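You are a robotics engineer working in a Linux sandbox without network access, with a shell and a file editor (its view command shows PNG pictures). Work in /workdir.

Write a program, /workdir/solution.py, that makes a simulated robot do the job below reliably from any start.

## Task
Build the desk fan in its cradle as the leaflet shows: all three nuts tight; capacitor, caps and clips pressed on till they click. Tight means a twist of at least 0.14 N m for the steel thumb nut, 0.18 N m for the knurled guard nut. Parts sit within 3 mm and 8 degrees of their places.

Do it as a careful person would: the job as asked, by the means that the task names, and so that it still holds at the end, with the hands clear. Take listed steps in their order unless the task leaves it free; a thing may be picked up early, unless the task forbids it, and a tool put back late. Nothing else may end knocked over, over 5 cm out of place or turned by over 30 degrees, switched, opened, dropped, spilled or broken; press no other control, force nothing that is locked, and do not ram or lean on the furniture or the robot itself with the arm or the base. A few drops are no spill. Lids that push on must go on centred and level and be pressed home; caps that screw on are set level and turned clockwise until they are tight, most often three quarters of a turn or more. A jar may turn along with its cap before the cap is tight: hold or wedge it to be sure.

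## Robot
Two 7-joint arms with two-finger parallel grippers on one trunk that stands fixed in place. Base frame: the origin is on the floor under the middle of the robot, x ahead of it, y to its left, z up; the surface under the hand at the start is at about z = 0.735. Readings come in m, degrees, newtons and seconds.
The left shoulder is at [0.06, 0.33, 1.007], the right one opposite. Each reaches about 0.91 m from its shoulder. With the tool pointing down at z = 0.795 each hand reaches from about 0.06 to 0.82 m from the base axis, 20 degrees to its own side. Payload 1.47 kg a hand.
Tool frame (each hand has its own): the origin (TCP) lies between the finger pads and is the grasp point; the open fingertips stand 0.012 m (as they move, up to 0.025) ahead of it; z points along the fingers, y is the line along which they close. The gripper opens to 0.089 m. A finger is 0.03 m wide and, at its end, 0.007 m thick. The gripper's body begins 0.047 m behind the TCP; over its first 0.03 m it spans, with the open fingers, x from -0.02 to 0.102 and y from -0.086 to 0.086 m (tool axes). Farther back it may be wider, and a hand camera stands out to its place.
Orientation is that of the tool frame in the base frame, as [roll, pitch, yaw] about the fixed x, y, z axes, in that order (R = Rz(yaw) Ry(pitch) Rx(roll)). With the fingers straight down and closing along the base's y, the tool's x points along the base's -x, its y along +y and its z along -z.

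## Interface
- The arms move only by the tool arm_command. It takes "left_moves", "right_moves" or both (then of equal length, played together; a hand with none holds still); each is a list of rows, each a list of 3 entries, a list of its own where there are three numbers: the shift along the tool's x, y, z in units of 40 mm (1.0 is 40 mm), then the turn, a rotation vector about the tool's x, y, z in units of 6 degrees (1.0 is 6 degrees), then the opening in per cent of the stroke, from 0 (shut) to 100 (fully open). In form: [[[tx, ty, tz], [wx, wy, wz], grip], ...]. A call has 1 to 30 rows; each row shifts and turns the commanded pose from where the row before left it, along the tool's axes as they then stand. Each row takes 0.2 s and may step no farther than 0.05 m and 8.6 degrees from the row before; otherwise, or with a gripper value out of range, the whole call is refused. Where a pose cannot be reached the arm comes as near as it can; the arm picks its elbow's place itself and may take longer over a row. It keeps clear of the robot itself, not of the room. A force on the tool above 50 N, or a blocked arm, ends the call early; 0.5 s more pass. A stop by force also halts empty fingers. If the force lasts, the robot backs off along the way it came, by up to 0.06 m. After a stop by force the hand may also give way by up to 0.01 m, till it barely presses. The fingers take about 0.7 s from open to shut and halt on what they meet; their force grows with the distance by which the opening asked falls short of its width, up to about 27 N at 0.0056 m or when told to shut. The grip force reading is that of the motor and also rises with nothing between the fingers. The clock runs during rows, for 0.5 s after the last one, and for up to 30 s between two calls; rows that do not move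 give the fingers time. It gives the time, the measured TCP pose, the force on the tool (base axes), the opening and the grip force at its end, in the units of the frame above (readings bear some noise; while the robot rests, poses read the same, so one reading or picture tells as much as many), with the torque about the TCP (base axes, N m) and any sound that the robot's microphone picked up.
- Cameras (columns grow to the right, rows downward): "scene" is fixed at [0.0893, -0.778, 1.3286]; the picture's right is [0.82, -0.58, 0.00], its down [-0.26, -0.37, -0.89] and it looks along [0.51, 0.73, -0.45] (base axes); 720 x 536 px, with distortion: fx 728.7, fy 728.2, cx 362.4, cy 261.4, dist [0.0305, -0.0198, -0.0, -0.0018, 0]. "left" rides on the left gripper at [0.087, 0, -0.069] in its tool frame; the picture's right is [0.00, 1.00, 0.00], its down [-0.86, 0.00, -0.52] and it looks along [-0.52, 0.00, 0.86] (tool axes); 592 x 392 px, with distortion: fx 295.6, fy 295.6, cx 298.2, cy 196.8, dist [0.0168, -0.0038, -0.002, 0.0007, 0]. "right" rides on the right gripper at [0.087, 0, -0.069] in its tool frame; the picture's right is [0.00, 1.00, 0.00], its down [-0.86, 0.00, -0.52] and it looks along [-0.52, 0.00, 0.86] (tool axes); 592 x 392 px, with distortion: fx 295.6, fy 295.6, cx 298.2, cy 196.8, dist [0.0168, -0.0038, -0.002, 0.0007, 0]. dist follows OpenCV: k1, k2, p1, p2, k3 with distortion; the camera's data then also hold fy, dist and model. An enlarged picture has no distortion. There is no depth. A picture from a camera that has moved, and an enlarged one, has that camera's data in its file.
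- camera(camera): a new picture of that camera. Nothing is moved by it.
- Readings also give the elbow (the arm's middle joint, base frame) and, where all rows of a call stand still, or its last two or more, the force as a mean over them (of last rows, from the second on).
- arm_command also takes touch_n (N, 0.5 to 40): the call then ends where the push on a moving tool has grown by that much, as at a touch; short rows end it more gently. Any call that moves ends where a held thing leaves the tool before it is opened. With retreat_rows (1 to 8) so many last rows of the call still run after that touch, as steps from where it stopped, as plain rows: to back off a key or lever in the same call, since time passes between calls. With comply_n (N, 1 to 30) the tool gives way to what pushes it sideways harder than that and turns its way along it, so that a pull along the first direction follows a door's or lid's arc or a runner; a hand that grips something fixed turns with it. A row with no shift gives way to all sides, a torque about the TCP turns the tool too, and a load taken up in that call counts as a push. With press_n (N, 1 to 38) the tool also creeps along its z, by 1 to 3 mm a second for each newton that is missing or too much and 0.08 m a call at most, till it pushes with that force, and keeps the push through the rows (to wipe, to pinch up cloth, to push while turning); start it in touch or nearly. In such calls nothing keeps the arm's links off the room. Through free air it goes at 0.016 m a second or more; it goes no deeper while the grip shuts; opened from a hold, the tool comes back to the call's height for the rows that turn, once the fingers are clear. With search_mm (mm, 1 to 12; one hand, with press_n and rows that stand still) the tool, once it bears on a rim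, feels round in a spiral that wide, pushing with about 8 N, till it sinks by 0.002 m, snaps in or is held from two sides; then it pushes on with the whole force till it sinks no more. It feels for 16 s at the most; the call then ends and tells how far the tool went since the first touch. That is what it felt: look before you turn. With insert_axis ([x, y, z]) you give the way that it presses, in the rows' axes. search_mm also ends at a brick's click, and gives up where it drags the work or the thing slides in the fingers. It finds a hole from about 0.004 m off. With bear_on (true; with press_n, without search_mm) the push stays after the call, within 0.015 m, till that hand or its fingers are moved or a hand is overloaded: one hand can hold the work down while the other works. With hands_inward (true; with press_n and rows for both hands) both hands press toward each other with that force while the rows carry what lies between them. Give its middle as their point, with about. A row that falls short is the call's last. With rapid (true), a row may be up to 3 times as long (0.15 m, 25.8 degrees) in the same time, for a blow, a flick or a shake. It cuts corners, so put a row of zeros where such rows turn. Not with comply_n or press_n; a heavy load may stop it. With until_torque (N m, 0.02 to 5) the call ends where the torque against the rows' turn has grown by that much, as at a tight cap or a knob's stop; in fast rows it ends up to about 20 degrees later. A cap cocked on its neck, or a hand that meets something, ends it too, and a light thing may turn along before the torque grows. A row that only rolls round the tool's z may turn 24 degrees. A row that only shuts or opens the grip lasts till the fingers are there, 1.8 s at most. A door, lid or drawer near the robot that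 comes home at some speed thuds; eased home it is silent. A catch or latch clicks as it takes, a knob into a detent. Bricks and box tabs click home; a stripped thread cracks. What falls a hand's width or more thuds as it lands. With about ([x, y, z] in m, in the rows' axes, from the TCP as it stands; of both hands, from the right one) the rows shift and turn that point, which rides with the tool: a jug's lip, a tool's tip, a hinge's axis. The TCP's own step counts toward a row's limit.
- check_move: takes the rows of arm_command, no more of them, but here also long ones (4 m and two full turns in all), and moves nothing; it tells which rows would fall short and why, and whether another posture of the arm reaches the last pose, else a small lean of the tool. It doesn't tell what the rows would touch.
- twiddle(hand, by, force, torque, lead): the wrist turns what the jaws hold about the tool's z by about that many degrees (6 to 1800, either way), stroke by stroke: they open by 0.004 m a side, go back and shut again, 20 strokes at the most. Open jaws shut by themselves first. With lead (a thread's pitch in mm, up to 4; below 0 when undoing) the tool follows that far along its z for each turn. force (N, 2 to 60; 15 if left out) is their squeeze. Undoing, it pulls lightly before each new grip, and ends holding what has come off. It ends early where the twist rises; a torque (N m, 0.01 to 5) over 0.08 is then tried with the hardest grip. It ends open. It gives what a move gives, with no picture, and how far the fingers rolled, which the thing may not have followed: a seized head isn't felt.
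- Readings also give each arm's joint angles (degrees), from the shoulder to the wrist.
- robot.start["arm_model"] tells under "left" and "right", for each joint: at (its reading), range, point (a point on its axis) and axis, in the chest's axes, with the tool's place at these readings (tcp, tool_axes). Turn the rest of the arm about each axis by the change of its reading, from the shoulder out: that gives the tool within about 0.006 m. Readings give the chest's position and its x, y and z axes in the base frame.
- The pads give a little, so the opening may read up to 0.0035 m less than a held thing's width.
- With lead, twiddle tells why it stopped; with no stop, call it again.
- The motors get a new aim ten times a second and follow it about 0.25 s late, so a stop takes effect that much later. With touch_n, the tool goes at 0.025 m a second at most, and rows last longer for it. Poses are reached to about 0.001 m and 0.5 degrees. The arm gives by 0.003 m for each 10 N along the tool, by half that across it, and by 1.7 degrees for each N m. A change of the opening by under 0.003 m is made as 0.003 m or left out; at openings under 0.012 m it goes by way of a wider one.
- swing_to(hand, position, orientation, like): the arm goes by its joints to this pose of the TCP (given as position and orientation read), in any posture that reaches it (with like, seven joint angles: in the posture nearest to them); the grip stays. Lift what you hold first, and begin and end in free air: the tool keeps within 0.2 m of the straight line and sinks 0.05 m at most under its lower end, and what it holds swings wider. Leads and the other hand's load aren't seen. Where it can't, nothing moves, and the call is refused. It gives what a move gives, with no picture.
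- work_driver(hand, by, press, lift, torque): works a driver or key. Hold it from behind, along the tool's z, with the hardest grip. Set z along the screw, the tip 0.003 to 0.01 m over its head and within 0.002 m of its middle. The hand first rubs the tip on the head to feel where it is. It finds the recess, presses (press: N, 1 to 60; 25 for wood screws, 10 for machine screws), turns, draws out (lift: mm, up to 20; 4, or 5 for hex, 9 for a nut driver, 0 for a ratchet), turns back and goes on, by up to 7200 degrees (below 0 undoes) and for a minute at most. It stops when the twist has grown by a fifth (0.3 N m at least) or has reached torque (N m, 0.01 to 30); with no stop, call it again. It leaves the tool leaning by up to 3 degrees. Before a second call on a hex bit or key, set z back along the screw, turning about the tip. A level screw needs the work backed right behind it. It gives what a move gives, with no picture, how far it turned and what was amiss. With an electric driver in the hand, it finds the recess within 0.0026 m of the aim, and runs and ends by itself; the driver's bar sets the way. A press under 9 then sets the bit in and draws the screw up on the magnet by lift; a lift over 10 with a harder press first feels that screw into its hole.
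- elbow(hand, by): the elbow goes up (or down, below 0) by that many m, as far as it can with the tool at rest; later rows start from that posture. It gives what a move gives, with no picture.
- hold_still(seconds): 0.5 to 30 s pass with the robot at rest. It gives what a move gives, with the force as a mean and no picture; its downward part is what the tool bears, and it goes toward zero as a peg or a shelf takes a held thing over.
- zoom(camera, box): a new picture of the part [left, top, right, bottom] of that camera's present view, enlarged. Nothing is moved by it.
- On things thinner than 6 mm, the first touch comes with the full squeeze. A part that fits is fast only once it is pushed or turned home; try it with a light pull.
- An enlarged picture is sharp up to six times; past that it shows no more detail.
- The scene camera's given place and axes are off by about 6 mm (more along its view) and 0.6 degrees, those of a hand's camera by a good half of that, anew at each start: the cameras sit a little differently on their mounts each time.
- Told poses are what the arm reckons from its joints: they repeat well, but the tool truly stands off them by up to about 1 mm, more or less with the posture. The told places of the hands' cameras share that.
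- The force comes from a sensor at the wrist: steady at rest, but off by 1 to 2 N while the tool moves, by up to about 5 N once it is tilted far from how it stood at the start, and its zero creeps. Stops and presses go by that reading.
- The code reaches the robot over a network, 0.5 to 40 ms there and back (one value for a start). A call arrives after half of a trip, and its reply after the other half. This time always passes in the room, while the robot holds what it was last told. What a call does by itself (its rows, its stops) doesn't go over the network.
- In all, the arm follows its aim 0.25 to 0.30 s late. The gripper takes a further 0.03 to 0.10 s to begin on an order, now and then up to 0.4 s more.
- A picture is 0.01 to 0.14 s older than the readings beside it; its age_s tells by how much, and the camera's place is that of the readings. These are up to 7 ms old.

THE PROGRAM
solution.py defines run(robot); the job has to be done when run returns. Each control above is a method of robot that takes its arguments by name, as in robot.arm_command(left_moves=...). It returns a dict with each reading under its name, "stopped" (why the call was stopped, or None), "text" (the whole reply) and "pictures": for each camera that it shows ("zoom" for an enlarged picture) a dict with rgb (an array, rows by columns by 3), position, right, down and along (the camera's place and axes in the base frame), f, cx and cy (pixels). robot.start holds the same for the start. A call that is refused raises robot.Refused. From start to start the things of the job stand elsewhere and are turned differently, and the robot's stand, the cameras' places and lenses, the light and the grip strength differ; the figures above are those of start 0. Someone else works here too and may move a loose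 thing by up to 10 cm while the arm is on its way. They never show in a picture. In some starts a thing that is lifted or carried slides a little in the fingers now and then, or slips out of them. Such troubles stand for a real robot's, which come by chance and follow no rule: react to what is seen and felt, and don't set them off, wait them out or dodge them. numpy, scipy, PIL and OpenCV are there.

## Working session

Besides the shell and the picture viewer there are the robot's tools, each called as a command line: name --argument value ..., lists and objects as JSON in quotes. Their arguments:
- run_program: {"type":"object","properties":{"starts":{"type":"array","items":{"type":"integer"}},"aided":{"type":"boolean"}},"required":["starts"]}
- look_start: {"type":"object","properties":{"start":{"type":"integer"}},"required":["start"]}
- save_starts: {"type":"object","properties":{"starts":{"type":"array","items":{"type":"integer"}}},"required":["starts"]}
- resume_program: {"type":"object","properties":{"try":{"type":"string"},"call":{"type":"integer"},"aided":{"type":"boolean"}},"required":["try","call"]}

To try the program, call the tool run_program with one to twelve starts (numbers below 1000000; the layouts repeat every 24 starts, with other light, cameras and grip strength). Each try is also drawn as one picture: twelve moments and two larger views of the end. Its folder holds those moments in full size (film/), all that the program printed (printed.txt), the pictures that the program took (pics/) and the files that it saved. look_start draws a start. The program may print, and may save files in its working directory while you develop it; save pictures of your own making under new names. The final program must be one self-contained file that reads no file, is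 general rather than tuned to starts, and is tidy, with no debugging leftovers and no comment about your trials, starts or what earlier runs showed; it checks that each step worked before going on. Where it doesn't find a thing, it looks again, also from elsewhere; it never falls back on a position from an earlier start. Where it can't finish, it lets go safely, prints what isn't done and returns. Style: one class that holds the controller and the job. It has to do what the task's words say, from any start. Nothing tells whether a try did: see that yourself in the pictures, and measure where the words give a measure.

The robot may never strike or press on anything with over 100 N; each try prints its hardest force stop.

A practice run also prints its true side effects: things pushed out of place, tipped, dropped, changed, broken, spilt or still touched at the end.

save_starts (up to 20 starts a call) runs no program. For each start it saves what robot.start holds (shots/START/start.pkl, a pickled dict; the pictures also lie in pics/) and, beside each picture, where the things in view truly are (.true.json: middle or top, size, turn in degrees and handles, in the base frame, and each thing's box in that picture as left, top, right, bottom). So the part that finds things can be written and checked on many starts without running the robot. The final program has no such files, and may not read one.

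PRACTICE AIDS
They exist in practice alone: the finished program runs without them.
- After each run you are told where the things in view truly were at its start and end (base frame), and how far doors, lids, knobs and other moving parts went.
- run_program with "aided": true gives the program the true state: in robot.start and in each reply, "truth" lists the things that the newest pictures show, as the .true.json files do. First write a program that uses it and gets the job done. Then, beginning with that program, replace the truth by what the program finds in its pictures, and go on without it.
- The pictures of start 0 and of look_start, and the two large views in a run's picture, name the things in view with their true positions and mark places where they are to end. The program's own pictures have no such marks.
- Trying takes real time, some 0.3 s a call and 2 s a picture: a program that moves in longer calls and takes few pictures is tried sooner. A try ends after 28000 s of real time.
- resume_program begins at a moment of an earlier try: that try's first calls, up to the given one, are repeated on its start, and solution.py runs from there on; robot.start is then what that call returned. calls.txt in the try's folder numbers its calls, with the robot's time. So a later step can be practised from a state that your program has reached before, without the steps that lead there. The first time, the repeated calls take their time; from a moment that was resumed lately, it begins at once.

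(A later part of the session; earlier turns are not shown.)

```bash
cd /workdir; cat src/e_vision.py src/f_control.py
```

```text
# ---------------------------------------------------------------- seeing

MARGIN = 250
SIGHT = 0.55
FINGER_TINT = np.array([1.04, 1.0, 0.86])


def camera_pose(shot):
    return frame(shot["position"], Rotation.from_matrix(np.c_[shot["right"], shot["down"], shot["along"]]).as_matrix())


def white_balance(shot):
    """The gains that give the black fingers, at the foot of a hand camera's picture, their tint in plain light."""
    pixels = np.asarray(shot["rgb"], np.float32)[200:].reshape(-1, 3)
    tint = pixels[pixels.max(1) < 70].sum(0) + 1
    return np.clip(FINGER_TINT * tint[1] / tint, 0.85, 1.18).astype(np.float32)


def develop(shot, hand, tool, width, gains):
    """A picture with what is needed to measure in it; `told` is its camera's pose before calibration."""
    rgb, told = np.minimum(np.asarray(shot["rgb"], np.float32) * gains, 255), camera_pose(shot)
    return Record(hand=hand, tool=tool, fingers=finger_shape(width), told=told, pose=told, rgb=rgb,
                  focal=shot["f"], centre=np.array([shot["cx"], shot["cy"]]), size=np.array(rgb.shape[1::-1]),
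                  tone=cv2.GaussianBlur(16 * np.sqrt(rgb + 4), (0, 0), 1.0), slopes=None, masks={})


def project(picture, points):
    local = apply(inverse(picture.pose), points)
    return local[..., :2] / np.maximum(local[..., 2:], 1e-6) * picture.focal + picture.centre


def unproject(picture, pixel, height):
    """The point at a height that a pixel shows."""
    eye, ray = picture.pose[:3, 3], picture.pose[:3, :3] @ np.r_[(pixel - picture.centre) / picture.focal, 1]
    return eye + ray * (height - eye[2]) / min(ray[2], -0.05)


def scale(picture, point):
    """Pixels for each mm at a point."""
    return picture.focal * MM / max(apply(inverse(picture.pose), point)[2], 0.03)


def in_view(picture, points, others=(), border=3):
    """Which points lie in the picture and are hidden neither by the fingers nor by the other things."""
    pixels = project(picture, points)
    seen = np.all((pixels > border) & (pixels < picture.size - 1 - border), axis=1)
    for shape, pose in [(picture.fingers, picture.tool)] + [(other.kind.shape, other.pose) for other in others]:
        back = inverse(pose)
        seen[seen] = ~hidden(shape, apply(back, points[seen]), apply(back, picture.pose[:3, 3]))
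    return seen


def outline(picture, shape, pose, others=(), clip=True, thin=1):
    """The visible edge points of a shape, their pixels and the normals there."""
    points, tangents = edges(shape, apply(inverse(pose), picture.pose[:3, 3]), thin)
    points, tangents = apply(pose, points), tangents @ pose[:3, :3].T
    pixels = project(picture, points)
    along = project(picture, points + MM * tangents) - pixels
    length = np.linalg.norm(along, axis=1)
    keep = length > 0.25 * scale(picture, pose[:3, 3])
    if clip:
        keep &= in_view(picture, points, others)
    return points[keep], pixels[keep], along[keep, ::-1] * [1, -1] / length[keep, None]


def sample(image, pixels):
    pixels = np.asarray(pixels, np.float32)
    return cv2.remap(image, pixels[..., 0], pixels[..., 1], cv2.INTER_LINEAR, borderMode=cv2.BORDER_REPLICATE)


def nearest_edges(picture, pixels, normals, spread):
    """For each pixel, how far along its normal the likeliest edge lies, and a weight from 0 to 1."""
    steps = np.arange(-int(2.5 * spread) - 3, int(2.5 * spread) + 4)
    line = pixels[:, None] + steps[:, None] * normals[:, None]
    tone = sum(sample(picture.tone, line + side * normals[:, None, ::-1] * [1, -1]) for side in (-1.5, 0, 1.5)) / 3
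    slope = np.linalg.norm(tone[:, 2:] - tone[:, :-2], axis=2) / 2
    before, here, after = slope[:, :-2], slope[:, 1:-1], slope[:, 2:]
    offset = steps[2:-2] + np.clip((before - after) / np.minimum(before - 2 * here + after, -1e-6) / 2, -0.5, 0.5)
    weight = (here >= before) * (here > after) * (here > 2) * here / (here + 8) * np.exp(-(offset / spread) ** 2 / 2)
    best = np.arange(len(pixels)), weight.argmax(1)
    return offset[best], weight[best]


def edge_equations(picture, shape, pose, spread, others, pivot):
    """Weighted misses of a shape's edges (mm) and their slopes by the shape's and by the camera's pose."""
    points, pixels, normals = outline(picture, shape, pose, others)
    if len(points) < 5:
        return np.zeros(0), np.zeros((0, 12)), np.zeros(0)
    magnify = scale(picture, pivot)
    offset, weight = nearest_edges(picture, pixels, normals, max(spread * magnify, 0.9))
    local = apply(inverse(picture.pose), points)
    by_local = np.c_[normals, -np.sum(normals * local[:, :2], axis=1) / local[:, 2]] * picture.focal / local[:, 2:]
    by_point = by_local @ picture.pose[:3, :3].T
    slopes = np.c_[by_point * MM, np.radians(np.cross(points - pivot, by_point)),
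                   -by_local * MM, -np.radians(np.cross(local, by_local))]
    trust = np.sqrt(weight) / np.hypot(1.5, 0.8 * magnify)
    return offset * trust, slopes * trust[:, None], weight


def fit(pictures, shape, pose, freedom, reach=3.0, others=(), axes=np.eye(3), pivot=None, mount_freedom=None):
    """Moves a shape till its edges lie on those in the pictures, which may start `reach` mm off.

    `freedom` is how far it may shift (mm) and turn (degrees) along `axes`. With `mount_freedom` the pictures'
    camera may shift and turn on its mount too. Returns the pose and how well the edges are borne out (0 to 1).
    """
    sigma = np.r_[freedom, np.zeros(6) if mount_freedom is None else mount_freedom] + 1e-4
    pivot = apply(pose, shape.middle) if pivot is None else pivot
    start, total, support = pose, np.zeros(12), 0.0
    mount = inverse(pictures[0].told) @ pictures[0].pose
    for spread in [*np.geomspace(reach, 0.35, int(4 + 2.5 * np.log(reach / 0.35))), 0.35]:
        parts = [edge_equations(picture, shape, pose, spread, others, pivot + axes @ total[:3] * MM)
                 for picture in pictures]
        misses, slopes, weights = (np.concatenate(column) for column in zip(*parts))
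        support = weights.sum() / (len(weights) + 10)
        slopes[:, :3], slopes[:, 3:6] = slopes[:, :3] @ axes, slopes[:, 3:6] @ axes
        total += np.linalg.solve(slopes.T @ slopes + np.diag(sigma ** -2), slopes.T @ misses - total / sigma ** 2)
        pose = shifted(turned(start, axes @ total[3:6], pivot), axes @ total[:3] * MM)
        if mount_freedom is not None:
            for picture in pictures:
                picture.pose = picture.told @ mount @ frame(total[6:9] * MM, turn(total[9:]))
    return pose, support


def best_fit(pictures, shape, poses, *limits, **options):
    """The best of the fits from several poses; the others have to beat the first one clearly."""
    first, *rest = (fit(pictures, shape, pose, *limits, **options) for pose in poses)
    return max([first] + [result for result in rest if result[1] > first[1] + 0.04], key=lambda result: result[1])


def colour_mask(picture, colour):
    if colour not in picture.masks:
        hsv = cv2.cvtColor(cv2.GaussianBlur(picture.rgb, (0, 0), 0.7) / 256, cv2.COLOR_RGB2HSV)
        hue, saturation, value = cv2.split(hsv)
        (hue0, hue1), (saturation0, saturation1), (value0, value1) = COLOURS[colour]
        mask = (((hue - hue0) % 360 <= hue1 - hue0) & (value >= value0) & (value <= value1)
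                & (saturation >= saturation0) & (saturation * np.minimum(2 * value, 1) <= saturation1))
        mat = (hue > 80) & (hue < 165) & (saturation > 0.085) & (value > 0.22) & (colour != "green")
        picture.masks[colour] = (mask & ~mat).astype(np.uint8)
    return picture.masks[colour]


def colour_share(pictures, kind, pose, others=()):
    """How much of what is seen of a part has the part's colour."""
    spot, right, count = apply(pose, kind.trace), 0.0, 0
    for picture in pictures:
        seen = in_view(picture, spot, others)
        right += sample(colour_mask(picture, kind.colour), project(picture, spot)[None])[0, seen].sum()
        count += seen.sum()
    return right / max(count, 4)


def slope_maps(picture):
    """How strongly an edge with each of twelve normals shows at each pixel."""
    if picture.slopes is None:
        dx, dy = (cv2.Sobel(picture.tone, -1, *order, scale=1 / 8) for order in ((1, 0), (0, 1)))
        slopes = np.array([np.linalg.norm(dx * np.cos(angle) + dy * np.sin(angle), axis=2)
                           for angle in np.arange(12) * np.pi / 12], np.float32)
        slopes = np.maximum(slopes - np.roll(slopes, 6, 0) - 1, 0)
        picture.slopes = np.pad((255 * slopes / (slopes + 8)).astype(np.uint8), [(0, 0)] + [(MARGIN, MARGIN + 1)] * 2)
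    return picture.slopes


def foreground(picture, window):
    """Where the picture differs from what surrounds it in a window of so many pixels."""
    half = int(window / 8)
    if half not in picture.masks:
        small = cv2.resize(picture.tone, None, fx=0.25, fy=0.25, interpolation=cv2.INTER_AREA).astype(np.uint8)
        ground = cv2.resize(cv2.medianBlur(small, 2 * half + 1), picture.size.tolist())
        picture.masks[half] = np.linalg.norm(picture.tone - ground, axis=2) > 14
    return picture.masks[half]


def colour_patches(picture, kind, rest):
    """Groups of pixels on which the middle of a resting part's spot might lie."""
    spot = apply(rest, kind.spot)
    magnify = scale(picture, unproject(picture, picture.size / 2, spot[:, 2].mean()))
    radii = np.linalg.norm((spot - spot.mean(0))[:, :2], axis=1) / MM * magnify
    half = int(radii.max()) + 2
    out = np.hypot(*np.mgrid[-half:half + 1, -half:half + 1])
    kernel = sum(np.abs(out - radius) < 0.8 for radius in radii).astype(np.float32)
    mask = colour_mask(picture, kind.colour) * foreground(picture, 96 * magnify)
    likely = cv2.filter2D(mask, cv2.CV_32F, kernel / kernel.sum()) > (0.7 if abs(rest[2, 2]) > 0.99 else 0.55)
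    labels = cv2.connectedComponents(cv2.dilate(likely.astype(np.uint8), np.ones((5, 5))))[1]
    stride = max(1, round(1.3 * magnify))
    pixels = np.argwhere(labels[::stride, ::stride])[:, ::-1] * stride
    keys = labels[pixels[:, 1], pixels[:, 0]]
    for key in np.unique(keys):
        patch = pixels[keys == key]
        tiles = (patch - patch.min(0)) // int(50 * magnify) @ [1, 1000]
        yield from (patch[tiles == tile] for tile in np.unique(tiles))


def edge_scores(picture, maps, shape, pose, anchor, patch):
    """How well a shape's edges are borne out when its image is moved from the anchor to each pixel of the patch."""
    _, pixels, normals = outline(picture, shape, pose, clip=False, thin=1 + len(shape.points) // 250)
    bins = np.round(np.arctan2(normals[:, 1], normals[:, 0]) * 12 / np.pi).astype(int) % 12
    at = np.clip(np.round(pixels - anchor).astype(int), -MARGIN, MARGIN) + MARGIN
    offsets = np.ravel_multi_index((bins, at[:, 1], at[:, 0]), maps.shape)
    return maps.ravel()[(patch @ [1, maps.shape[2]])[:, None] + offsets].sum(1) / (255 * max(len(offsets), 1))


def best_match(picture, kind, rest, patch, yaws):
    """The score and pose of a resting part whose spot lies in the patch, over all of the yaws."""
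    middle, anchor = apply(rest, kind.spot).mean(0), patch.mean(0)
    place, best = unproject(picture, anchor, middle[2]), (-1,)
    for yaw in yaws:
        pose = shifted(turned(rest, yaw * UP, middle), place - middle)
        scores = edge_scores(picture, slope_maps(picture), kind.shape, pose, anchor, patch)
        if scores.max() > best[0]:
            best = scores.max(), shifted(pose, unproject(picture, patch[scores.argmax()], middle[2]) - place)
    return best


def best_seeds(pictures, kind, seeds, offsets, slack):
    """Each seed pose moved by the offset that suits all of the pictures best, give or take `slack`; the best first."""
    middle = apply(seeds[0], kind.spot).mean(0)
    edge, colour = np.zeros((2, len(seeds), len(offsets)))
    for picture in pictures:
        window = np.ones((int(2 * slack / MM * scale(picture, middle)) | 1,) * 2)
        maps = np.array([cv2.dilate(plane, window) for plane in slope_maps(picture)])
        anchor = project(picture, middle)
        patch = np.clip(project(picture, middle + offsets).round(), 0, picture.size - 1).astype(int)
        for row, seed in enumerate(seeds):
            edge[row] += edge_scores(picture, maps, kind.shape, seed, anchor, patch)
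            trace = project(picture, apply(seed, kind.trace)) - anchor
            colour[row] += sample(colour_mask(picture, kind.colour), patch[:, None] + trace).mean(1)
    scores = edge * (len(pictures) + colour)
    return [shifted(seeds[row], offsets[scores[row].argmax()]) for row in np.argsort(-scores.max(1))]


def search(picture, kind, rest, allowed, most=4):
    """Poses in which a part, resting like `rest` and turned any way, fits the picture; the best come first."""
    height = apply(rest, kind.spot)[:, 2].mean()
    period = max(kind.period, 1) if abs(rest[2, 2]) > 0.99 else 360
    patches = [patch for patch in colour_patches(picture, kind, rest)
               if allowed(unproject(picture, patch.mean(0), height))]
    rough = sorted(((*best_match(picture, kind, rest, patch, np.arange(0, period, 15)), patch) for patch in patches),
                   key=lambda match: -match[0])[:most]
    yaws = np.arange(0, period, np.degrees(min(3 * MM / kind.shape.radius, 0.25)))
    fine = [best_match(picture, kind, rest, patch, yaws) for score, _, patch in rough if score > 0.1]
    return [pose for score, pose in sorted(fine, key=lambda match: -match[0]) if score > 0.15]


def likeness(picture, kind, pose, others):
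    """A resting part fitted to a picture: its pose, how well edges and colour agree, and how fully it is seen."""
    pose, support = fit([picture], kind.shape, pose, [3, 3, 0.7, 0, 0, 3], 2, others)
    seen = len(outline(picture, kind.shape, pose, others)[0]) / len(outline(picture, kind.shape, pose, clip=False)[0])
    return pose, support * colour_share([picture], kind, pose, others), min(seen / 0.8, 1)


def agreement(pictures, thing, others):
    """How well a thing agrees with all of the pictures that should show it; its old score counts as one."""
    spot = apply(thing.pose, thing.kind.spot)
    views = [likeness(picture, thing.kind, thing.pose, others)[1:] for picture in pictures
             if in_view(picture, spot, others).mean() > 0.6]
    return (thing.score / 2 + sum(score * seen for score, seen in views)) / (0.5 + sum(seen for _, seen in views))


def colour_votes(pictures, kind, points, known):
    """How much stands out round each of the points, in a part's colour above all; less where known things are."""
    skins = np.vstack([apply(thing.pose, skin[skin[:, 2] > BOARD[5] + MM] if thing.kind is CRADLE else skin)
                       for thing in known for skin in [thing.kind.shape.skin]])
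    total, count = np.zeros(len(points)), np.full(len(points), 0.7)
    for picture in pictures:
        magnify = scale(picture, unproject(picture, picture.size / 2, skins[:, 2].min()))
        across = magnify * min(kind.shape.radius, 0.03) / MM
        cover = np.zeros(picture.size[::-1], np.float32)
        cover[pixel_index(picture, skins[in_view(picture, skins)])] = 0.65
        weight = 1 - cv2.dilate(cover, np.ones((int(5 * magnify) | 1,) * 2))
        share = (0.3 + 0.7 * colour_mask(picture, kind.colour)) * foreground(picture, 5 * across) * weight
        share = cv2.blur(share, (int(1.2 * across) | 1,) * 2)
        seen = in_view(picture, points) & (np.linalg.norm(points - picture.pose[:3, 3], axis=1) < SIGHT)
        total[seen] += share[pixel_index(picture, points[seen])]
        count += seen
    return total / count


def pixel_index(picture, points):
    return tuple(np.round(project(picture, points)).astype(int).T[::-1])


def merit(pictures, kind, pose, support, others):
    """How sure it is that a fitted part is there; 0.3 is doubtful and 0.45 is sure."""
    views = min(0.4 + 0.2 * len(pictures), 1)
    return views * support / kind.clarity * (0.7 + 0.3 * colour_share(pictures, kind, pose, others))


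def lettering(pictures, pose, others):
    """How much more than a blank face the capacitor's top face shows, or zero where it is not seen."""
    face, contrasts = apply(pose, crate(-11, 11, -1.5, 1.5, 26, 26, 0.5) * MM), []
    for picture in pictures:
        sight = picture.pose[:3, 3] - face.mean(0)
        if sight @ pose[:3, 2] > 0.25 * np.linalg.norm(sight) and in_view(picture, face, others).all():
            tone = sample(picture.tone, project(picture, face)[None])[0].mean(1)
            contrasts.append(np.percentile(tone, 90) - np.percentile(tone, 20))
    return np.median(contrasts) - 12 if contrasts else 0.0


HANDS = ("left", "right")
HOVER, CLEARANCE, SEATED = 0.055, 0.014, 0.0033
SIDE = dict(left=1, right=-1)
VIEWS = (  # two rounds of places from above which the whole bench is seen
    [(0.36, 0.24), (0.56, 0.3), (0.74, 0.27), (0.52, 0), (0.36, -0.24), (0.56, -0.3), (0.74, -0.27), (0.72, -0.02)],
    [(0.3, 0), (0.45, 0.36), (0.68, 0.38), (0.66, 0.12), (0.45, -0.1), (0.45, -0.38), (0.68, -0.38), (0.73, -0.14)])


class FanBuilder:
    """The controller of both arms, what it knows of the bench, and the job."""

    def __init__(self, robot):
        self.robot = robot
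        self.setbacks = (RuntimeError, ValueError, robot.Refused)
        self.models = robot.start["arm_model"]
        self.chest = frame(robot.start["chest position"], np.transpose(robot.start["chest axes"]))
        self.shoulder = {hand: apply(self.chest, self.models[hand]["point"][0]) for hand in HANDS}
        self.lens = {hand: robot.start["pictures"][hand] for hand in HANDS}
        self.mount = {hand: np.eye(4) for hand in HANDS}
        self.offset = {hand: np.zeros(3) for hand in HANDS}
        self.bias = {hand: (camera_pose(self.lens[hand]) @ inverse(CAMERA))[:3, 3] - robot.start[hand + "_position"]
                     for hand in HANDS}
        self.reading, self.tool, self.clicked = None, {}, False
        self.note(robot.start)
        self.aim = dict(self.tool)
        self.opening = dict.fromkeys(HANDS, STROKE)
        self.cradle, self.twist, self.things = None, 0.0, []
        self.load = dict.fromkeys(HANDS)
        self.tried = {hand: [] for hand in HANDS}
        self.working, self.errand, self.secured = None, None, None

    # ------------------------------------------------------------ moving

    def note(self, reading):
        self.reading = reading
        self.clicked |= any(sound in str(reading.get("heard")) for sound in ("snap", "click"))
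        for hand in HANDS:
            axes = Rotation.from_euler("xyz", reading[hand + "_orientation"], degrees=True).as_matrix()
            self.tool[hand] = frame(reading[hand + "_position"] + self.bias[hand] + self.offset[hand], axes)

    def width(self, hand):
        return self.reading[hand + "_width"]

    def elbow_droop(self, hand):
        return abs(self.reading[hand + "_joint angles"][2])

    def posture(self, hand, tool):
        if stretch(self.shoulder[hand], tool) > ARM_LENGTH:
            return None
        return solve_arm(self.models[hand], inverse(self.chest) @ tool)

    def reaches(self, hand, tool):
        return self.posture(hand, tool) is not None

    def play(self, hand, rows, **options):
        """Moves through rows, each a tool pose or an opening; returns why it stopped early, or None."""
        while rows:
            start, end, opening, steps = self.aim[hand], self.aim[hand], self.opening[hand], []
            for row in rows[:30]:
                before = end
                end, opening = (row, opening) if np.ndim(row) else (end, row)
                step = inverse(before) @ end
                steps.append([(step[:3, 3] / 0.04).tolist(), (rotation_vector(step) / 6).tolist(),
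                              float(np.clip(100 * opening / STROKE, 0, 100))])
            self.note(self.robot.arm_command(**{hand + "_moves": steps}, **options))
            rows, here, stopped = rows[30:], self.tool[hand], self.reading["stopped"]
            self.opening[hand] = opening
            if "search_mm" in options:
                self.aim[hand] = frame(here[:3, 3], end[:3, :3])
            elif "press_n" in options:
                self.aim[hand] = shifted(end, (here - end)[2, 3] * UP)
            else:
                self.aim[hand] = nearest_between(start, end, here) if stopped else end
            if np.linalg.norm(difference(self.aim[hand], here)) > 7:
                self.aim[hand] = here
            self.mind_load(hand)
            if stopped:
                return stopped
        return None

    def mind_load(self, hand):
        load = self.load[hand]
        if load:
            load.pose = self.tool[hand] @ load.held
            if self.width(hand) < load.width / 2 or "left the tool" in str(self.reading["stopped"]):
                self.load[hand] = None
                raise RuntimeError(f"the {load.kind.name} has slipped out of the fingers")

    def line(self, hand, start, goal, step=0.04, angle=7.0):
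        """Poses along a straight line on which the last joint stays within its range."""
        shoulder = self.shoulder[hand]
        (swing0, azimuth0), (swing1, _) = attitude(start), attitude(goal)
        spin = (wrist_turn(shoulder, goal) - wrist_turn(shoulder, start)
                + wrap(bearing(wrist_line(shoulder, goal)) - bearing(wrist_line(shoulder, start))))
        if abs(wrap(spin)) < 12:
            spin = wrap(spin)
        way = goal[:3, 3] - start[:3, 3]
        count = int(max(np.linalg.norm(way) / step, (abs(spin) + np.linalg.norm(swing1 - swing0)) / angle)) + 1
        return [frame(start[:3, 3] + t * way, turn(swing0 + t * (swing1 - swing0)) @ tool_axes(azimuth0 + t * spin))
                for t in np.arange(1, count + 1) / count]

    def move(self, hand, goal, step=0.04, rest=0, **options):
        return self.play(hand, self.line(hand, self.aim[hand], goal, step) + [goal] * rest, **options)

    def swing(self, hand, goal):
        """Goes by the joints into the elbow-up posture for a pose; tells whether it could."""
        angles = self.posture(hand, goal)
        if angles is None:
            return False
        try:
            self.note(self.robot.swing_to(
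                hand=hand, position=(goal[:3, 3] - self.bias[hand] - self.offset[hand]).tolist(), like=angles.tolist(),
                orientation=Rotation.from_matrix(goal[:3, :3]).as_euler("xyz", degrees=True).tolist()))
        except self.robot.Refused:
            return False
        arrived = self.off(hand, goal) < 5 * MM and not self.reading["stopped"]
        self.aim[hand] = goal if arrived else self.tool[hand]
        return arrived

    def cloud(self, scene):
        return np.vstack([np.zeros((1, 3))] + [apply(thing.pose, thing.kind.shape.skin) for thing in scene])

    def obstacles(self, scene, but):
        return np.vstack([self.cloud(without(scene, but)), apply(self.cradle.pose, KEEP_OUT)])

    def lifts(self, hand, poses):
        """How much each pose has to be raised to keep the hand and its load well above everything."""
        load = self.load[hand]
        body = hand_skin(round(self.opening[hand] if load is None else load.width, 3))
        if load:
            body = np.vstack([body, apply(load.held, load.kind.shape.skin[::3])])

        def cells(points):
            return tuple(np.clip((points[:, :2] + (0, 0.75)) // 0.005, 0, 299).astype(int).T)

        cloud, heights = self.obstacles(self.things, load), np.full((300, 300), TABLE, np.float32)
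        np.maximum.at(heights, cells(cloud), cloud[:, 2])
        heights = cv2.dilate(heights, np.ones((7, 7))) + 0.02
        return np.array([max(0, (heights[cells(points)] - points[:, 2]).max())
                         for points in (apply(pose, body) for pose in poses)])

    def travel(self, hand, goal):
        """Goes up and across to a pose, clear of all that is known, and feels its way down to it."""
        start = self.aim[hand]
        poses = [start] + self.line(hand, start, goal, step=0.02)
        heights = np.array([pose[2, 3] for pose in poses]) + self.lifts(hand, poses)
        heights = maximum_filter1d(heights, 3)
        heights = np.minimum(np.maximum.accumulate(heights), np.maximum.accumulate(heights[::-1])[::-1])
        path = [start]
        for pose, height in zip(poses, heights):
            pose = self.within_reach(hand, shifted(pose, (height - pose[2, 3]) * UP), ARM_LENGTH + 2 * MM)
            path += self.line(hand, path[-1], pose, step=0.03, angle=8)
        if heights[-1] < goal[2, 3] + 5 * MM:
            stopped = self.play(hand, path[1:] + self.line(hand, path[-1], goal))
        else:
            stopped = self.play(hand, path[1:]) or self.move(hand, goal, step=0.015, touch_n=10)
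        if not stopped and (self.off(hand, goal) > 4 * MM or self.elbow_droop(hand) > 72):
            self.raise_elbow(hand)
            stopped = self.move(hand, goal, step=0.015, touch_n=10)
        if stopped or self.off(hand, goal) > 6 * MM:
            raise RuntimeError(f"the {hand} hand did not get where it was sent")

    def off(self, hand, goal):
        return np.linalg.norm((self.tool[hand] - goal)[:3, 3])

    def rise(self, hand, by, step=0.015):
        return self.move(hand, shifted(self.aim[hand], by * UP), step=step, rest=1)

    def raise_elbow(self, hand):
        """Gives an arm its elbow-up posture back, well above everything."""
        high = shifted(self.aim[hand], (self.lifts(hand, [self.aim[hand]])[0] + 0.04) * UP)
        high = self.within_reach(hand, high, ARM_LENGTH - 0.01)
        if self.reaches(hand, high):
            self.move(hand, high)
            self.swing(hand, high)
            self.mind_load(hand)

    def within_reach(self, hand, tool, length):
        """The pose, drawn towards the shoulder till the arm is no longer than `length`."""
        inward = -heading(bearing(wrist_line(self.shoulder[hand], tool)))
        return shifted(tool, max(stretch(self.shoulder[hand], tool) - length, 0) * inward)

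    def take_turn(self, hand):
        """Parks the other hand, and makes this one ready."""
        if self.working not in (None, hand):
            self.park(self.working)
        self.working = hand
        if self.elbow_droop(hand) > 15:
            self.raise_elbow(hand)

    def park(self, hand):
        home = frame([0.40, 0.52 * SIDE[hand], 1.06], tool_axes(0))
        if self.cradle:
            self.opening[hand] = STROKE
            self.travel(hand, home)
        self.swing(hand, home)
        self.working = None
```

```bash
cd /workdir; cat src/g_look.py src/h_plan.py
```

```text
    # ------------------------------------------------------------ looking

    def picture(self, hand, box):
        shot = self.robot.zoom(camera=hand, box=[int(side) for side in box])["pictures"]["zoom"]
        told = shifted(camera_pose(shot), self.offset[hand])
        self.tool[hand] = told @ inverse(CAMERA)
        picture = develop(shot, hand, self.tool[hand], self.width(hand), white_balance(self.lens[hand]))
        picture.told = told
        picture.pose = picture.told @ self.mount[hand]
        return picture

    def look(self, hand, point, radius):
        """An enlarged picture of all that lies within a radius of a point."""
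        lens = self.lens[hand]
        local = apply(inverse(self.tool[hand] @ CAMERA @ self.mount[hand]), point)
        size = np.array(lens["rgb"].shape[1::-1])
        half = np.minimum(max(1.15 * lens["f"] * radius / local[2], 33) * np.array([1.25, 1]), size / 2)
        middle = np.clip(local[:2] / local[2] * lens["f"] + (lens["cx"], lens["cy"]), half, size - half)
        return self.picture(hand, np.round(np.r_[middle - half, middle + half]))

    def look_at(self, hand, kind, pose):
        return self.look(hand, apply(pose, kind.shape.middle), max(kind.shape.radius + 0.01, 0.03))

    def survey(self, places):
        """Pictures from high above places on the bench."""
        pictures, axes = [], tool_axes(0, -20)
        for hand in HANDS:
            for x, y in places:
                goal = frame((x, y, TABLE + 0.4) - axes @ CAMERA[:3, 3], axes)
                if (y >= 0) != (hand == "left") or not self.reaches(hand, goal):
                    continue
                if self.cradle:
                    self.go_looking(hand, goal)
                else:
                    self.swing(hand, goal)
                pictures += [self.picture(hand, (left, 0, left + 300, 250)) for left in (30, 262)]
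            if not self.cradle:
                self.park(hand)
        return pictures

    def circle_round(self, middle, radius):
        """Pictures, from several sides, of all that lies within a radius of a point."""
        def viewpoints(hand):
            outward = bearing(middle - self.shoulder[hand])
            for azimuth in (-150, -75, 0, 75, 150):
                tools = (facing(middle, outward + azimuth, *view) for view in product((8, -10, -31), (0.25, 0.32)))
                yield from islice((tool for tool in tools if self.can_hover(hand, tool)), 1)

        tours = {hand: list(viewpoints(hand)) for hand in HANDS if SIDE[hand] * middle[1] > -0.08}
        hand = max(tours, key=lambda hand: (len(tours[hand]), hand == self.working))
        tools = tours[hand][::1 if wrist_turn(self.shoulder[hand], self.aim[hand]) < 0 else -1]
        return [self.look(self.go_looking(hand, tool), middle, radius) for tool in tools]

    def can_hover(self, hand, tool):
        return self.reaches(hand, tool) and not self.lifts(hand, [tool])[0]

    def go_looking(self, hand, tool):
        self.take_turn(hand)
        self.opening[hand] = STROKE
        self.travel(hand, tool)
        return hand

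    def on_bench(self, points):
        if not self.cradle:
            return 0.35 < points[0] < 0.85 and abs(points[1]) < 0.3
        x, y, _ = apply(inverse(self.cradle.pose), points).T / MM
        taken = np.any([(x0 < x) & (x < x1) & (y0 < y) & (y < y1) for x0, x1, y0, y1, _, _ in NEIGHBOURS], axis=0)
        return (x > -520) & (x < 390) & (y > np.where(abs(x) < 220, -200, -300)) & (y < 390) & ~taken

    def find(self, pictures, kind):
        """The things of a kind that rest on the bench apart from the known ones, the likeliest first."""
        tree, sightings = cKDTree(self.cloud(self.things)), []

        def free(picture, point):
            sight = point + np.outer(np.linspace(-0.1, 0.4, 70), picture.pose[:3, 3] - point)
            return self.on_bench(point) and tree.query(sight, distance_upper_bound=5 * MM)[0].min() > 5 * MM

        for picture, rest in product(pictures, kind.rests):
            for pose in search(picture, kind, resting(kind, rest), lambda point: free(picture, point)):
                pose, score, seen = likeness(picture, kind, pose, self.things)
                if score * seen > 0.25 and free(picture, apply(pose, kind.spot).mean(0)):
                    sightings.append(loose(kind, pose, score * seen))
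        sightings = sorted(sightings, key=lambda thing: -thing.score)[:14]
        for thing in sightings:
            thing.score = agreement(pictures, thing, self.things)
        return distinct(sightings)

    def likely_places(self, pictures, kind, most, near):
        """Where on the bench, or on anything on it, the pictures hint at a part; `near` is a point and a radius."""
        tree, reach = cKDTree(self.cloud(self.things)), min(kind.shape.radius, 0.04)
        pace = max(3 * MM, reach / 5)
        ground = apply(self.cradle.pose, list(product(np.arange(-0.52, 0.39, pace), np.arange(-0.3, 0.39, pace), [0])))
        ground = ground[self.on_bench(ground) & (np.linalg.norm((ground - near[0])[:, :2], axis=1) < near[1])]
        beside = cKDTree(tree.data[:, :2]).query(ground[:, :2], distance_upper_bound=reach)[0] < reach
        points = np.vstack([ground[beside | (z < reach)] + z * UP for z in np.arange(5 * MM, 0.19, pace)])
        gaps = tree.query(points, distance_upper_bound=reach + pace)[0]
        points = points[(gaps > 4 * MM) & (np.minimum(gaps, points[:, 2] - TABLE) < reach + pace)]
        votes, places = colour_votes(pictures, kind, points, self.things), []
        while len(places) < most and votes.max(initial=0) > 0.08:
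            places.append(points[votes.argmax()])
            votes[np.linalg.norm(points - places[-1], axis=1) < 1.2 * reach] = 0
        return places

    def hunt(self, pictures, kind, places):
        """Fits a part, fallen any way up, near each of the places and on its peg; the likeliest come first."""
        spot, pace = kind.spot.mean(0), max(2.5 * MM, kind.shape.radius / 11)
        reach = min(kind.shape.radius, max(0.025, 0.65 * kind.shape.radius))
        grid = pace * np.array(list(product(range(-int(reach / pace), int(reach / pace) + 1), repeat=3)))
        grid, trials = grid[np.linalg.norm(grid, axis=1) <= reach], []
        for place in places:
            over_board = box_distance(BOARD[None], apply(inverse(self.cradle.pose), [place]) * (1, 1, 0))[0] == 0
            rests = [spun(yaw) @ resting(kind, rest, TABLE + BOARD[5] * over_board)
                     for rest in tumbles(kind) for yaw in range(0, 360 if 90 in rest else kind.period or 1, 15)]
            rests = [shifted(rest, (place - apply(rest, spot)) * (1, 1, 0)) for rest in rests]
            trials.append((rests, grid[grid[:, 2] == 0], [4, 4, 0.5, 0, 0, 15], 0.04))
            leans = [frame(place - axes @ spot, axes) for axes in attitudes(kind)]
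            trials.append((leans, grid, [4, 4, 4, 20, 20, 20], 0))
        step = self.steps_left()[0]
        if step.kind is kind:
            ends = [np.eye(4), upended(kind)][:1 + (UPSIDE_DOWN in tumbles(kind))]
            seeds = [self.seat(step) @ spun(yaw) @ end
                     for end in ends for yaw in range(0, kind.period or 1, 6)]
            heights = np.arange(0, step.entry - step.seat[2, 3] + 3 * MM, 2 * MM)
            trials.append((seeds, np.outer(heights, UP), [1, 1, 3, 4, 4, 4], 0.04))
        found = []
        for seeds, offsets, freedom, bonus in trials:
            others = self.others(Record(pose=seeds[0]))
            views = [picture for picture in pictures if in_view(picture, apply(seeds[0], [spot]))[0]]
            for seed in best_seeds(views, kind, seeds, offsets, 0.6 * pace)[:4 * bool(views)]:
                pose, support = fit(views, kind.shape, seed, freedom, 1.1 * pace / MM, others)
                room = 1 if freedom[0] == 1 else self.room(kind, pose, others)
                found.append(loose(kind, pose, room * merit(views, kind, pose, support, others) + bonus))
        return distinct(thing for thing in found if self.on_bench(centre(thing)) and not self.known(thing))

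    def room(self, kind, pose, others):
        """One where a part would be clear of the bench and of the other things, less where it would be in them."""
        skin = apply(pose, kind.shape.skin)
        sunk = [inside(other.kind.shape, apply(inverse(other.pose), skin)) for other in others]
        return 1 - 3 * np.any(sunk + [skin[:, 2] < TABLE - 2 * MM], axis=0).mean()

    def known(self, thing):
        """Whether a sighting is just one of the known things over again."""
        radius = thing.kind.shape.radius
        return any(np.linalg.norm(centre(other) - centre(thing)) < 0.6 * min(other.kind.shape.radius, radius)
                   for other in self.things if other.kind is thing.kind or not other.seated)

    def sightings(self, kind, pictures, lost):
        """Close looks at where a part might be: first by the pictures at hand, then by new ones of all the bench."""
        tried, radius = [np.zeros(3)], kind.shape.radius
        for views in (None, *VIEWS)[not pictures:]:
            pictures = self.survey(views) if views else pictures
            near = (centre(lost), 0.15) if lost and not views else (centre(self.cradle), 1.0)
            places = self.likely_places(pictures, kind, 6 if radius < 0.03 else 2, near)
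            for guess in distinct(self.find(pictures, kind) + self.hunt(pictures, kind, places))[:3]:
                if guess.score > 0.2 and np.linalg.norm(tried - centre(guess), axis=1).min() > 0.008:
                    tried.append(centre(guess))
                    close = self.circle_round(centre(guess), max(radius + 0.012, 0.03))
                    places = [apply(guess.pose, kind.spot).mean(0)]
                    places += self.likely_places(close, kind, 1, (centre(guess), radius + 0.02))
                    for thing in self.hunt(close, kind, places)[:1]:
                        self.read_label(close, thing)
                        yield thing

    def retrieve(self, kind, pictures, lost=None):
        """Looks for a part that has fallen or been moved, till it is sure of it or has looked everywhere."""
        best = Record(score=0.3)
        for thing in self.sightings(kind, pictures, lost):
            best = max(best, thing, key=lambda thing: thing.score)
            if best.score > 0.42:
                break
        if best.score > 0.3:
            self.things.append(best)

    def calibrate(self, hand):
        """Looks at the cradle from all round, to learn how the camera sits and where this arm has the cradle."""
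        middle, pictures = apply(self.cradle.pose, (0, 0, 0.035)), []
        outward = bearing(middle - self.shoulder[hand])
        for azimuth, tilt in ((-140, -15), (-80, 8), (-40, -31), (0, 8), (40, -31), (80, 8), (140, -15)):
            tool = facing(middle, outward + azimuth, tilt, 0.25)
            if self.can_hover(hand, tool):
                pictures.append(self.look(self.go_looking(hand, tool), middle, 0.08))
        pose = shifted(self.cradle.pose, (TABLE - self.cradle.pose[2, 3]) * UP)
        for reach in (9, 3):
            pose, support = fit(pictures, CRADLE.shape, pose, [9, 9, 0, 0, 0, 2], reach,
                                mount_freedom=[4, 4, 4, 0.4, 0.4, 0.4])
        if support < 0.3:
            raise RuntimeError(f"the {hand} camera could not be calibrated on the cradle")
        self.mount[hand] = inverse(pictures[0].told) @ pictures[0].pose
        return pose

    def get_bearings(self):
        """Finds the cradle, makes both arms agree on its place, and finds the parts."""
        for hand in HANDS:
            self.park(hand)
        pictures = self.survey(VIEWS[0])
        found = self.find(pictures, CRADLE) or self.find(self.survey(VIEWS[1]), CRADLE)
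        if not found:
            raise RuntimeError("the cradle was not found")
        self.cradle = found[0]
        self.cradle.seated, self.things = True, [self.cradle]
        seen = {hand: self.calibrate(hand) for hand in HANDS}
        self.cradle.pose = shifted(seen["left"], (seen["right"] - seen["left"])[:3, 3] / 2)
        for hand in HANDS:
            self.offset[hand] = (self.cradle.pose - seen[hand])[:3, 3]
            self.aim[hand] = shifted(self.aim[hand], self.offset[hand])
        self.note(self.reading)
        for picture in pictures:
            picture.pose = shifted(picture.told, self.offset[picture.hand]) @ self.mount[picture.hand]
        self.take_stock(pictures)

    def take_stock(self, pictures):
        """Finds all of the parts."""
        for kind in LOOSE:
            self.things += self.find(pictures, kind)[:kind.count]
        for thing in self.things:
            if thing.kind is CAPACITOR:
                self.read_label(self.circle_round(centre(thing), 0.03), thing)
        for kind in (kind for kind in LOOSE if kind is not STAND):
            for _ in range(kind.count - sum(thing.kind is kind for thing in self.things)):
                self.retrieve(kind, pictures)

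    def measure_twist(self):
        """Measures how far the rear guard has turned within the play of its key."""
        guard = self.seated(REAR_GUARD)
        pictures = self.circle_round(centre(guard), 0.115)
        poses = [guard.pose @ spun(yaw) for yaw in (0, -3, 3, -6, 6, -9, 9)]
        yaw = bearing(best_fit(pictures, REAR_GUARD.shape, poses, [1, 1, 2, 0, 0, 3], 3, self.others(guard))[0][:3, 0])
        guard.pose = upright(guard.pose[:3, 3], yaw)
        self.twist = wrap(yaw - bearing(self.cradle.pose[:3, 0]), 180)

    def missing(self, pictures, thing):
        """Whether a loose thing is gone from its place in the pictures that should show it."""
        others, shape = self.others(thing), thing.kind.shape
        points = apply(thing.pose, shape.points)
        views = [picture for picture in pictures if in_view(picture, points, others).mean() > 0.8]
        supports = [fit([view], shape, thing.pose, [2, 2, 0.5, 0, 0, 2], 2.5, others)[1] for view in views]
        return len(views) > 1 and max(supports) < 0.38 * thing.kind.clarity

    def read_label(self, pictures, thing):
        """Tells the capacitor's top from its bottom by the lettering."""
        if thing.kind is CAPACITOR:
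            poses = thing.pose, thing.pose @ upended(CAPACITOR)
            thing.pose = max(poses, key=lambda pose: lettering(pictures, pose, self.others(thing)))

    # ------------------------------------------------------------ planning

    def strain(self, hand, tools, rise):
        """What each tool pose, and the one `rise` above it, asks of an arm; infinite where out of reach."""
        shoulder = self.shoulder[hand]
        length = np.maximum(stretch(shoulder, tools), stretch(shoulder, shifted(tools, rise * UP)))
        twist = np.abs(wrap(bearing(tools[:, :3, 1]) + 90 - bearing(wrist_line(shoulder, tools))))
        across = np.maximum(-SIDE[hand] * tools[:, 1, 3], 0)
        fine = ((length < ARM_LENGTH) & (twist < 163) & (across < 0.22)
                & (np.abs(tools[:, 2, 1]) < 0.2) & (tools[:, 2, 2] < -0.45))
        return np.where(fine, np.maximum(length - 0.6, 0) * 30 + (twist / 160) ** 2 + 5 * across, np.inf)

    def repeats(self, hand, tools):
        """How often a hand has already tried to grip about like each of the tool poses, in this step."""
        return sum((np.linalg.norm((tools - tried)[:, :3, 3], axis=1) < 0.015)
                   & (np.linalg.norm((tools - tried)[:, :3, :3], axis=(1, 2)) < 0.6) for tried in self.tried[hand])

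    def crowding(self, tool, width, opening, cloud):
        """What it costs to come down to a pose among the obstacles; infinite where the hand would touch them."""
        boxes = np.vstack([hand_boxes(width)[:2], hand_boxes(opening)])
        middles, halves = apply(tool, (boxes[:, :3] + boxes[:, 3:]) / 2), (boxes[:, 3:] - boxes[:, :3]) / 2
        low, high = (middles + sign * halves @ np.abs(tool[:3, :3].T) for sign in (-1, 1))
        if low[:4, 2].min() < TABLE + MM or low[4:, 2].min() < TABLE + 4 * MM:
            return np.inf
        cloud = cloud[np.all((cloud > low.min(0) - 0.007) & (cloud < high.max(0) + 0.007), axis=1)]
        gaps = np.full(len(boxes), 0.01)
        for rise in (0, 0.015, 0.04, 0.08):
            cloud = cloud[cloud[:, 2] > low[:, 2].min() + rise - 0.007]
            gaps = np.minimum(gaps, box_distance(boxes, apply(inverse(tool), cloud - rise * UP)))
            if gaps[:4].min() < 0.6 * MM or gaps[4:].min() < 2 * MM:
                return np.inf
        return (max(5 * MM - gaps[:4].min(), 0) + max(7 * MM - gaps[4:].min(), 0)) / (2 * MM)

    def plan(self, thing, start, goal, scene, rise=None):
        """The cheapest way to take a thing from one pose to another among the things of a scene, or None.

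        With `rise` the goal is its final place, which it has to enter from that much higher.
        """
        kind, cloud, best = thing.kind, self.obstacles(scene, thing), Record(cost=np.inf)
        clouds = [cloud[np.linalg.norm(cloud - pose[:3, 3], axis=1) < 0.3] for pose in (start, goal)]
        matching = np.subtract.outer(kind.yaws, kind.yaws) % (kind.period or 1) == 0
        limit = np.inf
        for way in pinches(kind, rise is not None, slant(start) > 45):
            if way.cost > min(best.cost, limit):
                break
            tools = start @ way.grips, goal @ way.grips
            corners = tools[1][:, 2, 3] + tools[1][:, 2, 2] * tip_reach(way.width) - PAD * np.abs(tools[1][:, 2, 0])
            fall = np.maximum(TABLE + 1.5 * MM - corners, 0)
            tools[1][:, 2, 3] += fall
            falling = np.where(fall < 0.011, fall / MM, np.inf)
            strains = {hand: (self.strain(hand, tools[0], HOVER) + 4 * self.repeats(hand, tools[0]),
                              self.strain(hand, tools[1], rise or 0.03) + falling) for hand in HANDS}
            for gap in (5 * MM, 2.5 * MM):
                opening = way.width + 2 * gap

                @cache
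                def crowd(side, index):
                    cost = self.crowding(tools[side][index], way.width, opening, clouds[side])
                    fouled = cost < np.inf and side == 0 and fouls(kind, way.grips[index], way.width, opening)
                    return np.inf if fouled else cost

                for hand, (taking, placing) in strains.items():
                    costs = np.add.outer(taking, placing) + way.cost + (gap < 4 * MM) + 0.3 * (hand != self.working)
                    pairs = np.argwhere(matching & (costs < best.cost))
                    for cost, a, b in sorted((costs[a, b], a, b) for a, b in pairs):
                        cost += crowd(0, a) if cost < best.cost else 0
                        cost += crowd(1, b) if cost < best.cost else 0
                        if cost < best.cost and self.reaches(hand, tools[0][a]) and self.reaches(hand, tools[1][b]):
                            best = Record(cost=cost, hand=hand, way=way, grip=way.grips[a], opening=opening,
                                          goal=tools[1][b] @ inverse(way.grips[a]))
                            limit = min(limit, max(way.cost + 2.5, cost - 6))
        return best if best.cost < np.inf else None

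    def seat(self, step):
        """Where a step's part belongs; what goes on the rear guard's pins follows that guard's twist."""
        return self.cradle.pose @ spun(self.twist * (step.host is REAR_GUARD)) @ step.seat

    def plan_step(self, step, thing, start, scene):
        goal = shifted(self.seat(step), (step.release - step.seat[2, 3]) * UP)
        return self.plan(thing, start, goal, scene, step.entry - step.release + CLEARANCE)

    def free_spots(self, thing):
        """Places well within reach, and clear of the finished fan, where a thing can be set down; the best first."""
        fan = Record(kind=REAR_GUARD, pose=self.cradle.pose)
        tree = cKDTree(self.obstacles(self.things + [fan], thing)[:, :2])
        spots = np.array(list(product(np.arange(0.37, 0.66, 0.02), np.arange(-0.34, 0.35, 0.02))))
        room = np.minimum(tree.query(spots)[0] - thing.kind.shape.radius, 0.06)
        aside = np.minimum(np.linalg.norm(spots - self.cradle.pose[:2, 3], axis=1), 0.24)
        worth = room + 0.15 * aside - 0.05 * np.linalg.norm(spots - (0.48, thing.pose[1, 3] / 2), axis=1)
        return [np.r_[spots[k], 0] for k in np.argsort(-worth)[:24:8] if room[k] > 0.005]

    def plan_relay(self, step, thing, now, then):
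        """A way to set a thing down where it can later be taken to its seat, or else where it can be turned up."""
        kind, spots = thing.kind, self.free_spots(thing)
        if not self.plan(thing, thing.pose, thing.pose, now):
            return None
        stand = [(STANDING, yaw) for yaw in ((90, 0, 45, 135) if kind.period else (0,))]
        lie = [(way_up, yaw) for way_up in tumbles(kind) if 90 in way_up for yaw in range(0, 360, 45)]
        stand = stand if kind is not ROTOR and slant(thing.pose) < 135 else []
        lie = lie if kind is ROTOR or slant(thing.pose) > 45 else []
        shift = [(UPSIDE_DOWN, 0)] * int(slant(thing.pose) > 135)
        for spot, (way_up, yaw) in [*product(spots, stand), *product(spots[:2], lie), *product(spots, shift)]:
            rest = upright(spot, yaw) @ resting(kind, way_up)
            rest = shifted(rest, (spot - apply(rest, kind.shape.middle)) * (1, 1, 0))
            if way_up is UPSIDE_DOWN:
                onward = np.linalg.norm((spot - centre(thing))[:2]) > 0.03
            elif way_up is STANDING or kind is ROTOR:
                onward = self.plan_step(step, thing, rest, then)
            else:
                onward = self.plan(thing, rest, upright(spot + TABLE * UP, yaw), now)
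            plan = onward and self.plan(thing, thing.pose, rest, now)
            if plan:
                return plan
        return None

    def part_for(self, step, scene):
        """The loose part for a step; of two, the one that is on its peg or else lies on that side."""
        side = self.cradle.pose[:2, :2] @ step.seat[:2, 3]
        spare = [thing for thing in scene if thing.kind is step.kind and not thing.seated]
        return max(spare, key=lambda thing: (self.depth(step, thing) < 1, thing.pose[:2, 3] @ side), default=None)

    def depth(self, step, thing):
        """How far a thing that is squarely on a step's peg has still to go down; infinite where it is not on it."""
        off = inverse(self.seat(step)) @ thing.pose
        turned_by = abs(wrap(bearing(off[:3, 0]), thing.kind.period or 1))
        square = np.linalg.norm(off[:2, 3]) < 2.5 * MM and slant(off) < 6 and turned_by < 6
        return off[2, 3] if square and off[2, 3] < step.entry - step.seat[2, 3] else np.inf

    def steps_left(self):
        return JOB[sum(thing.seated for thing in self.things if thing is not self.cradle):]

    def foresee(self):
        """Each step that is left, with its part and with the things as they will stand by then."""
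        scene = self.things
        for step in self.steps_left():
            thing = self.part_for(step, scene)
            if thing:
                yield step, thing, scene
            scene = without(scene, thing) + [Record(kind=step.kind, pose=self.seat(step), seated=True)]
```

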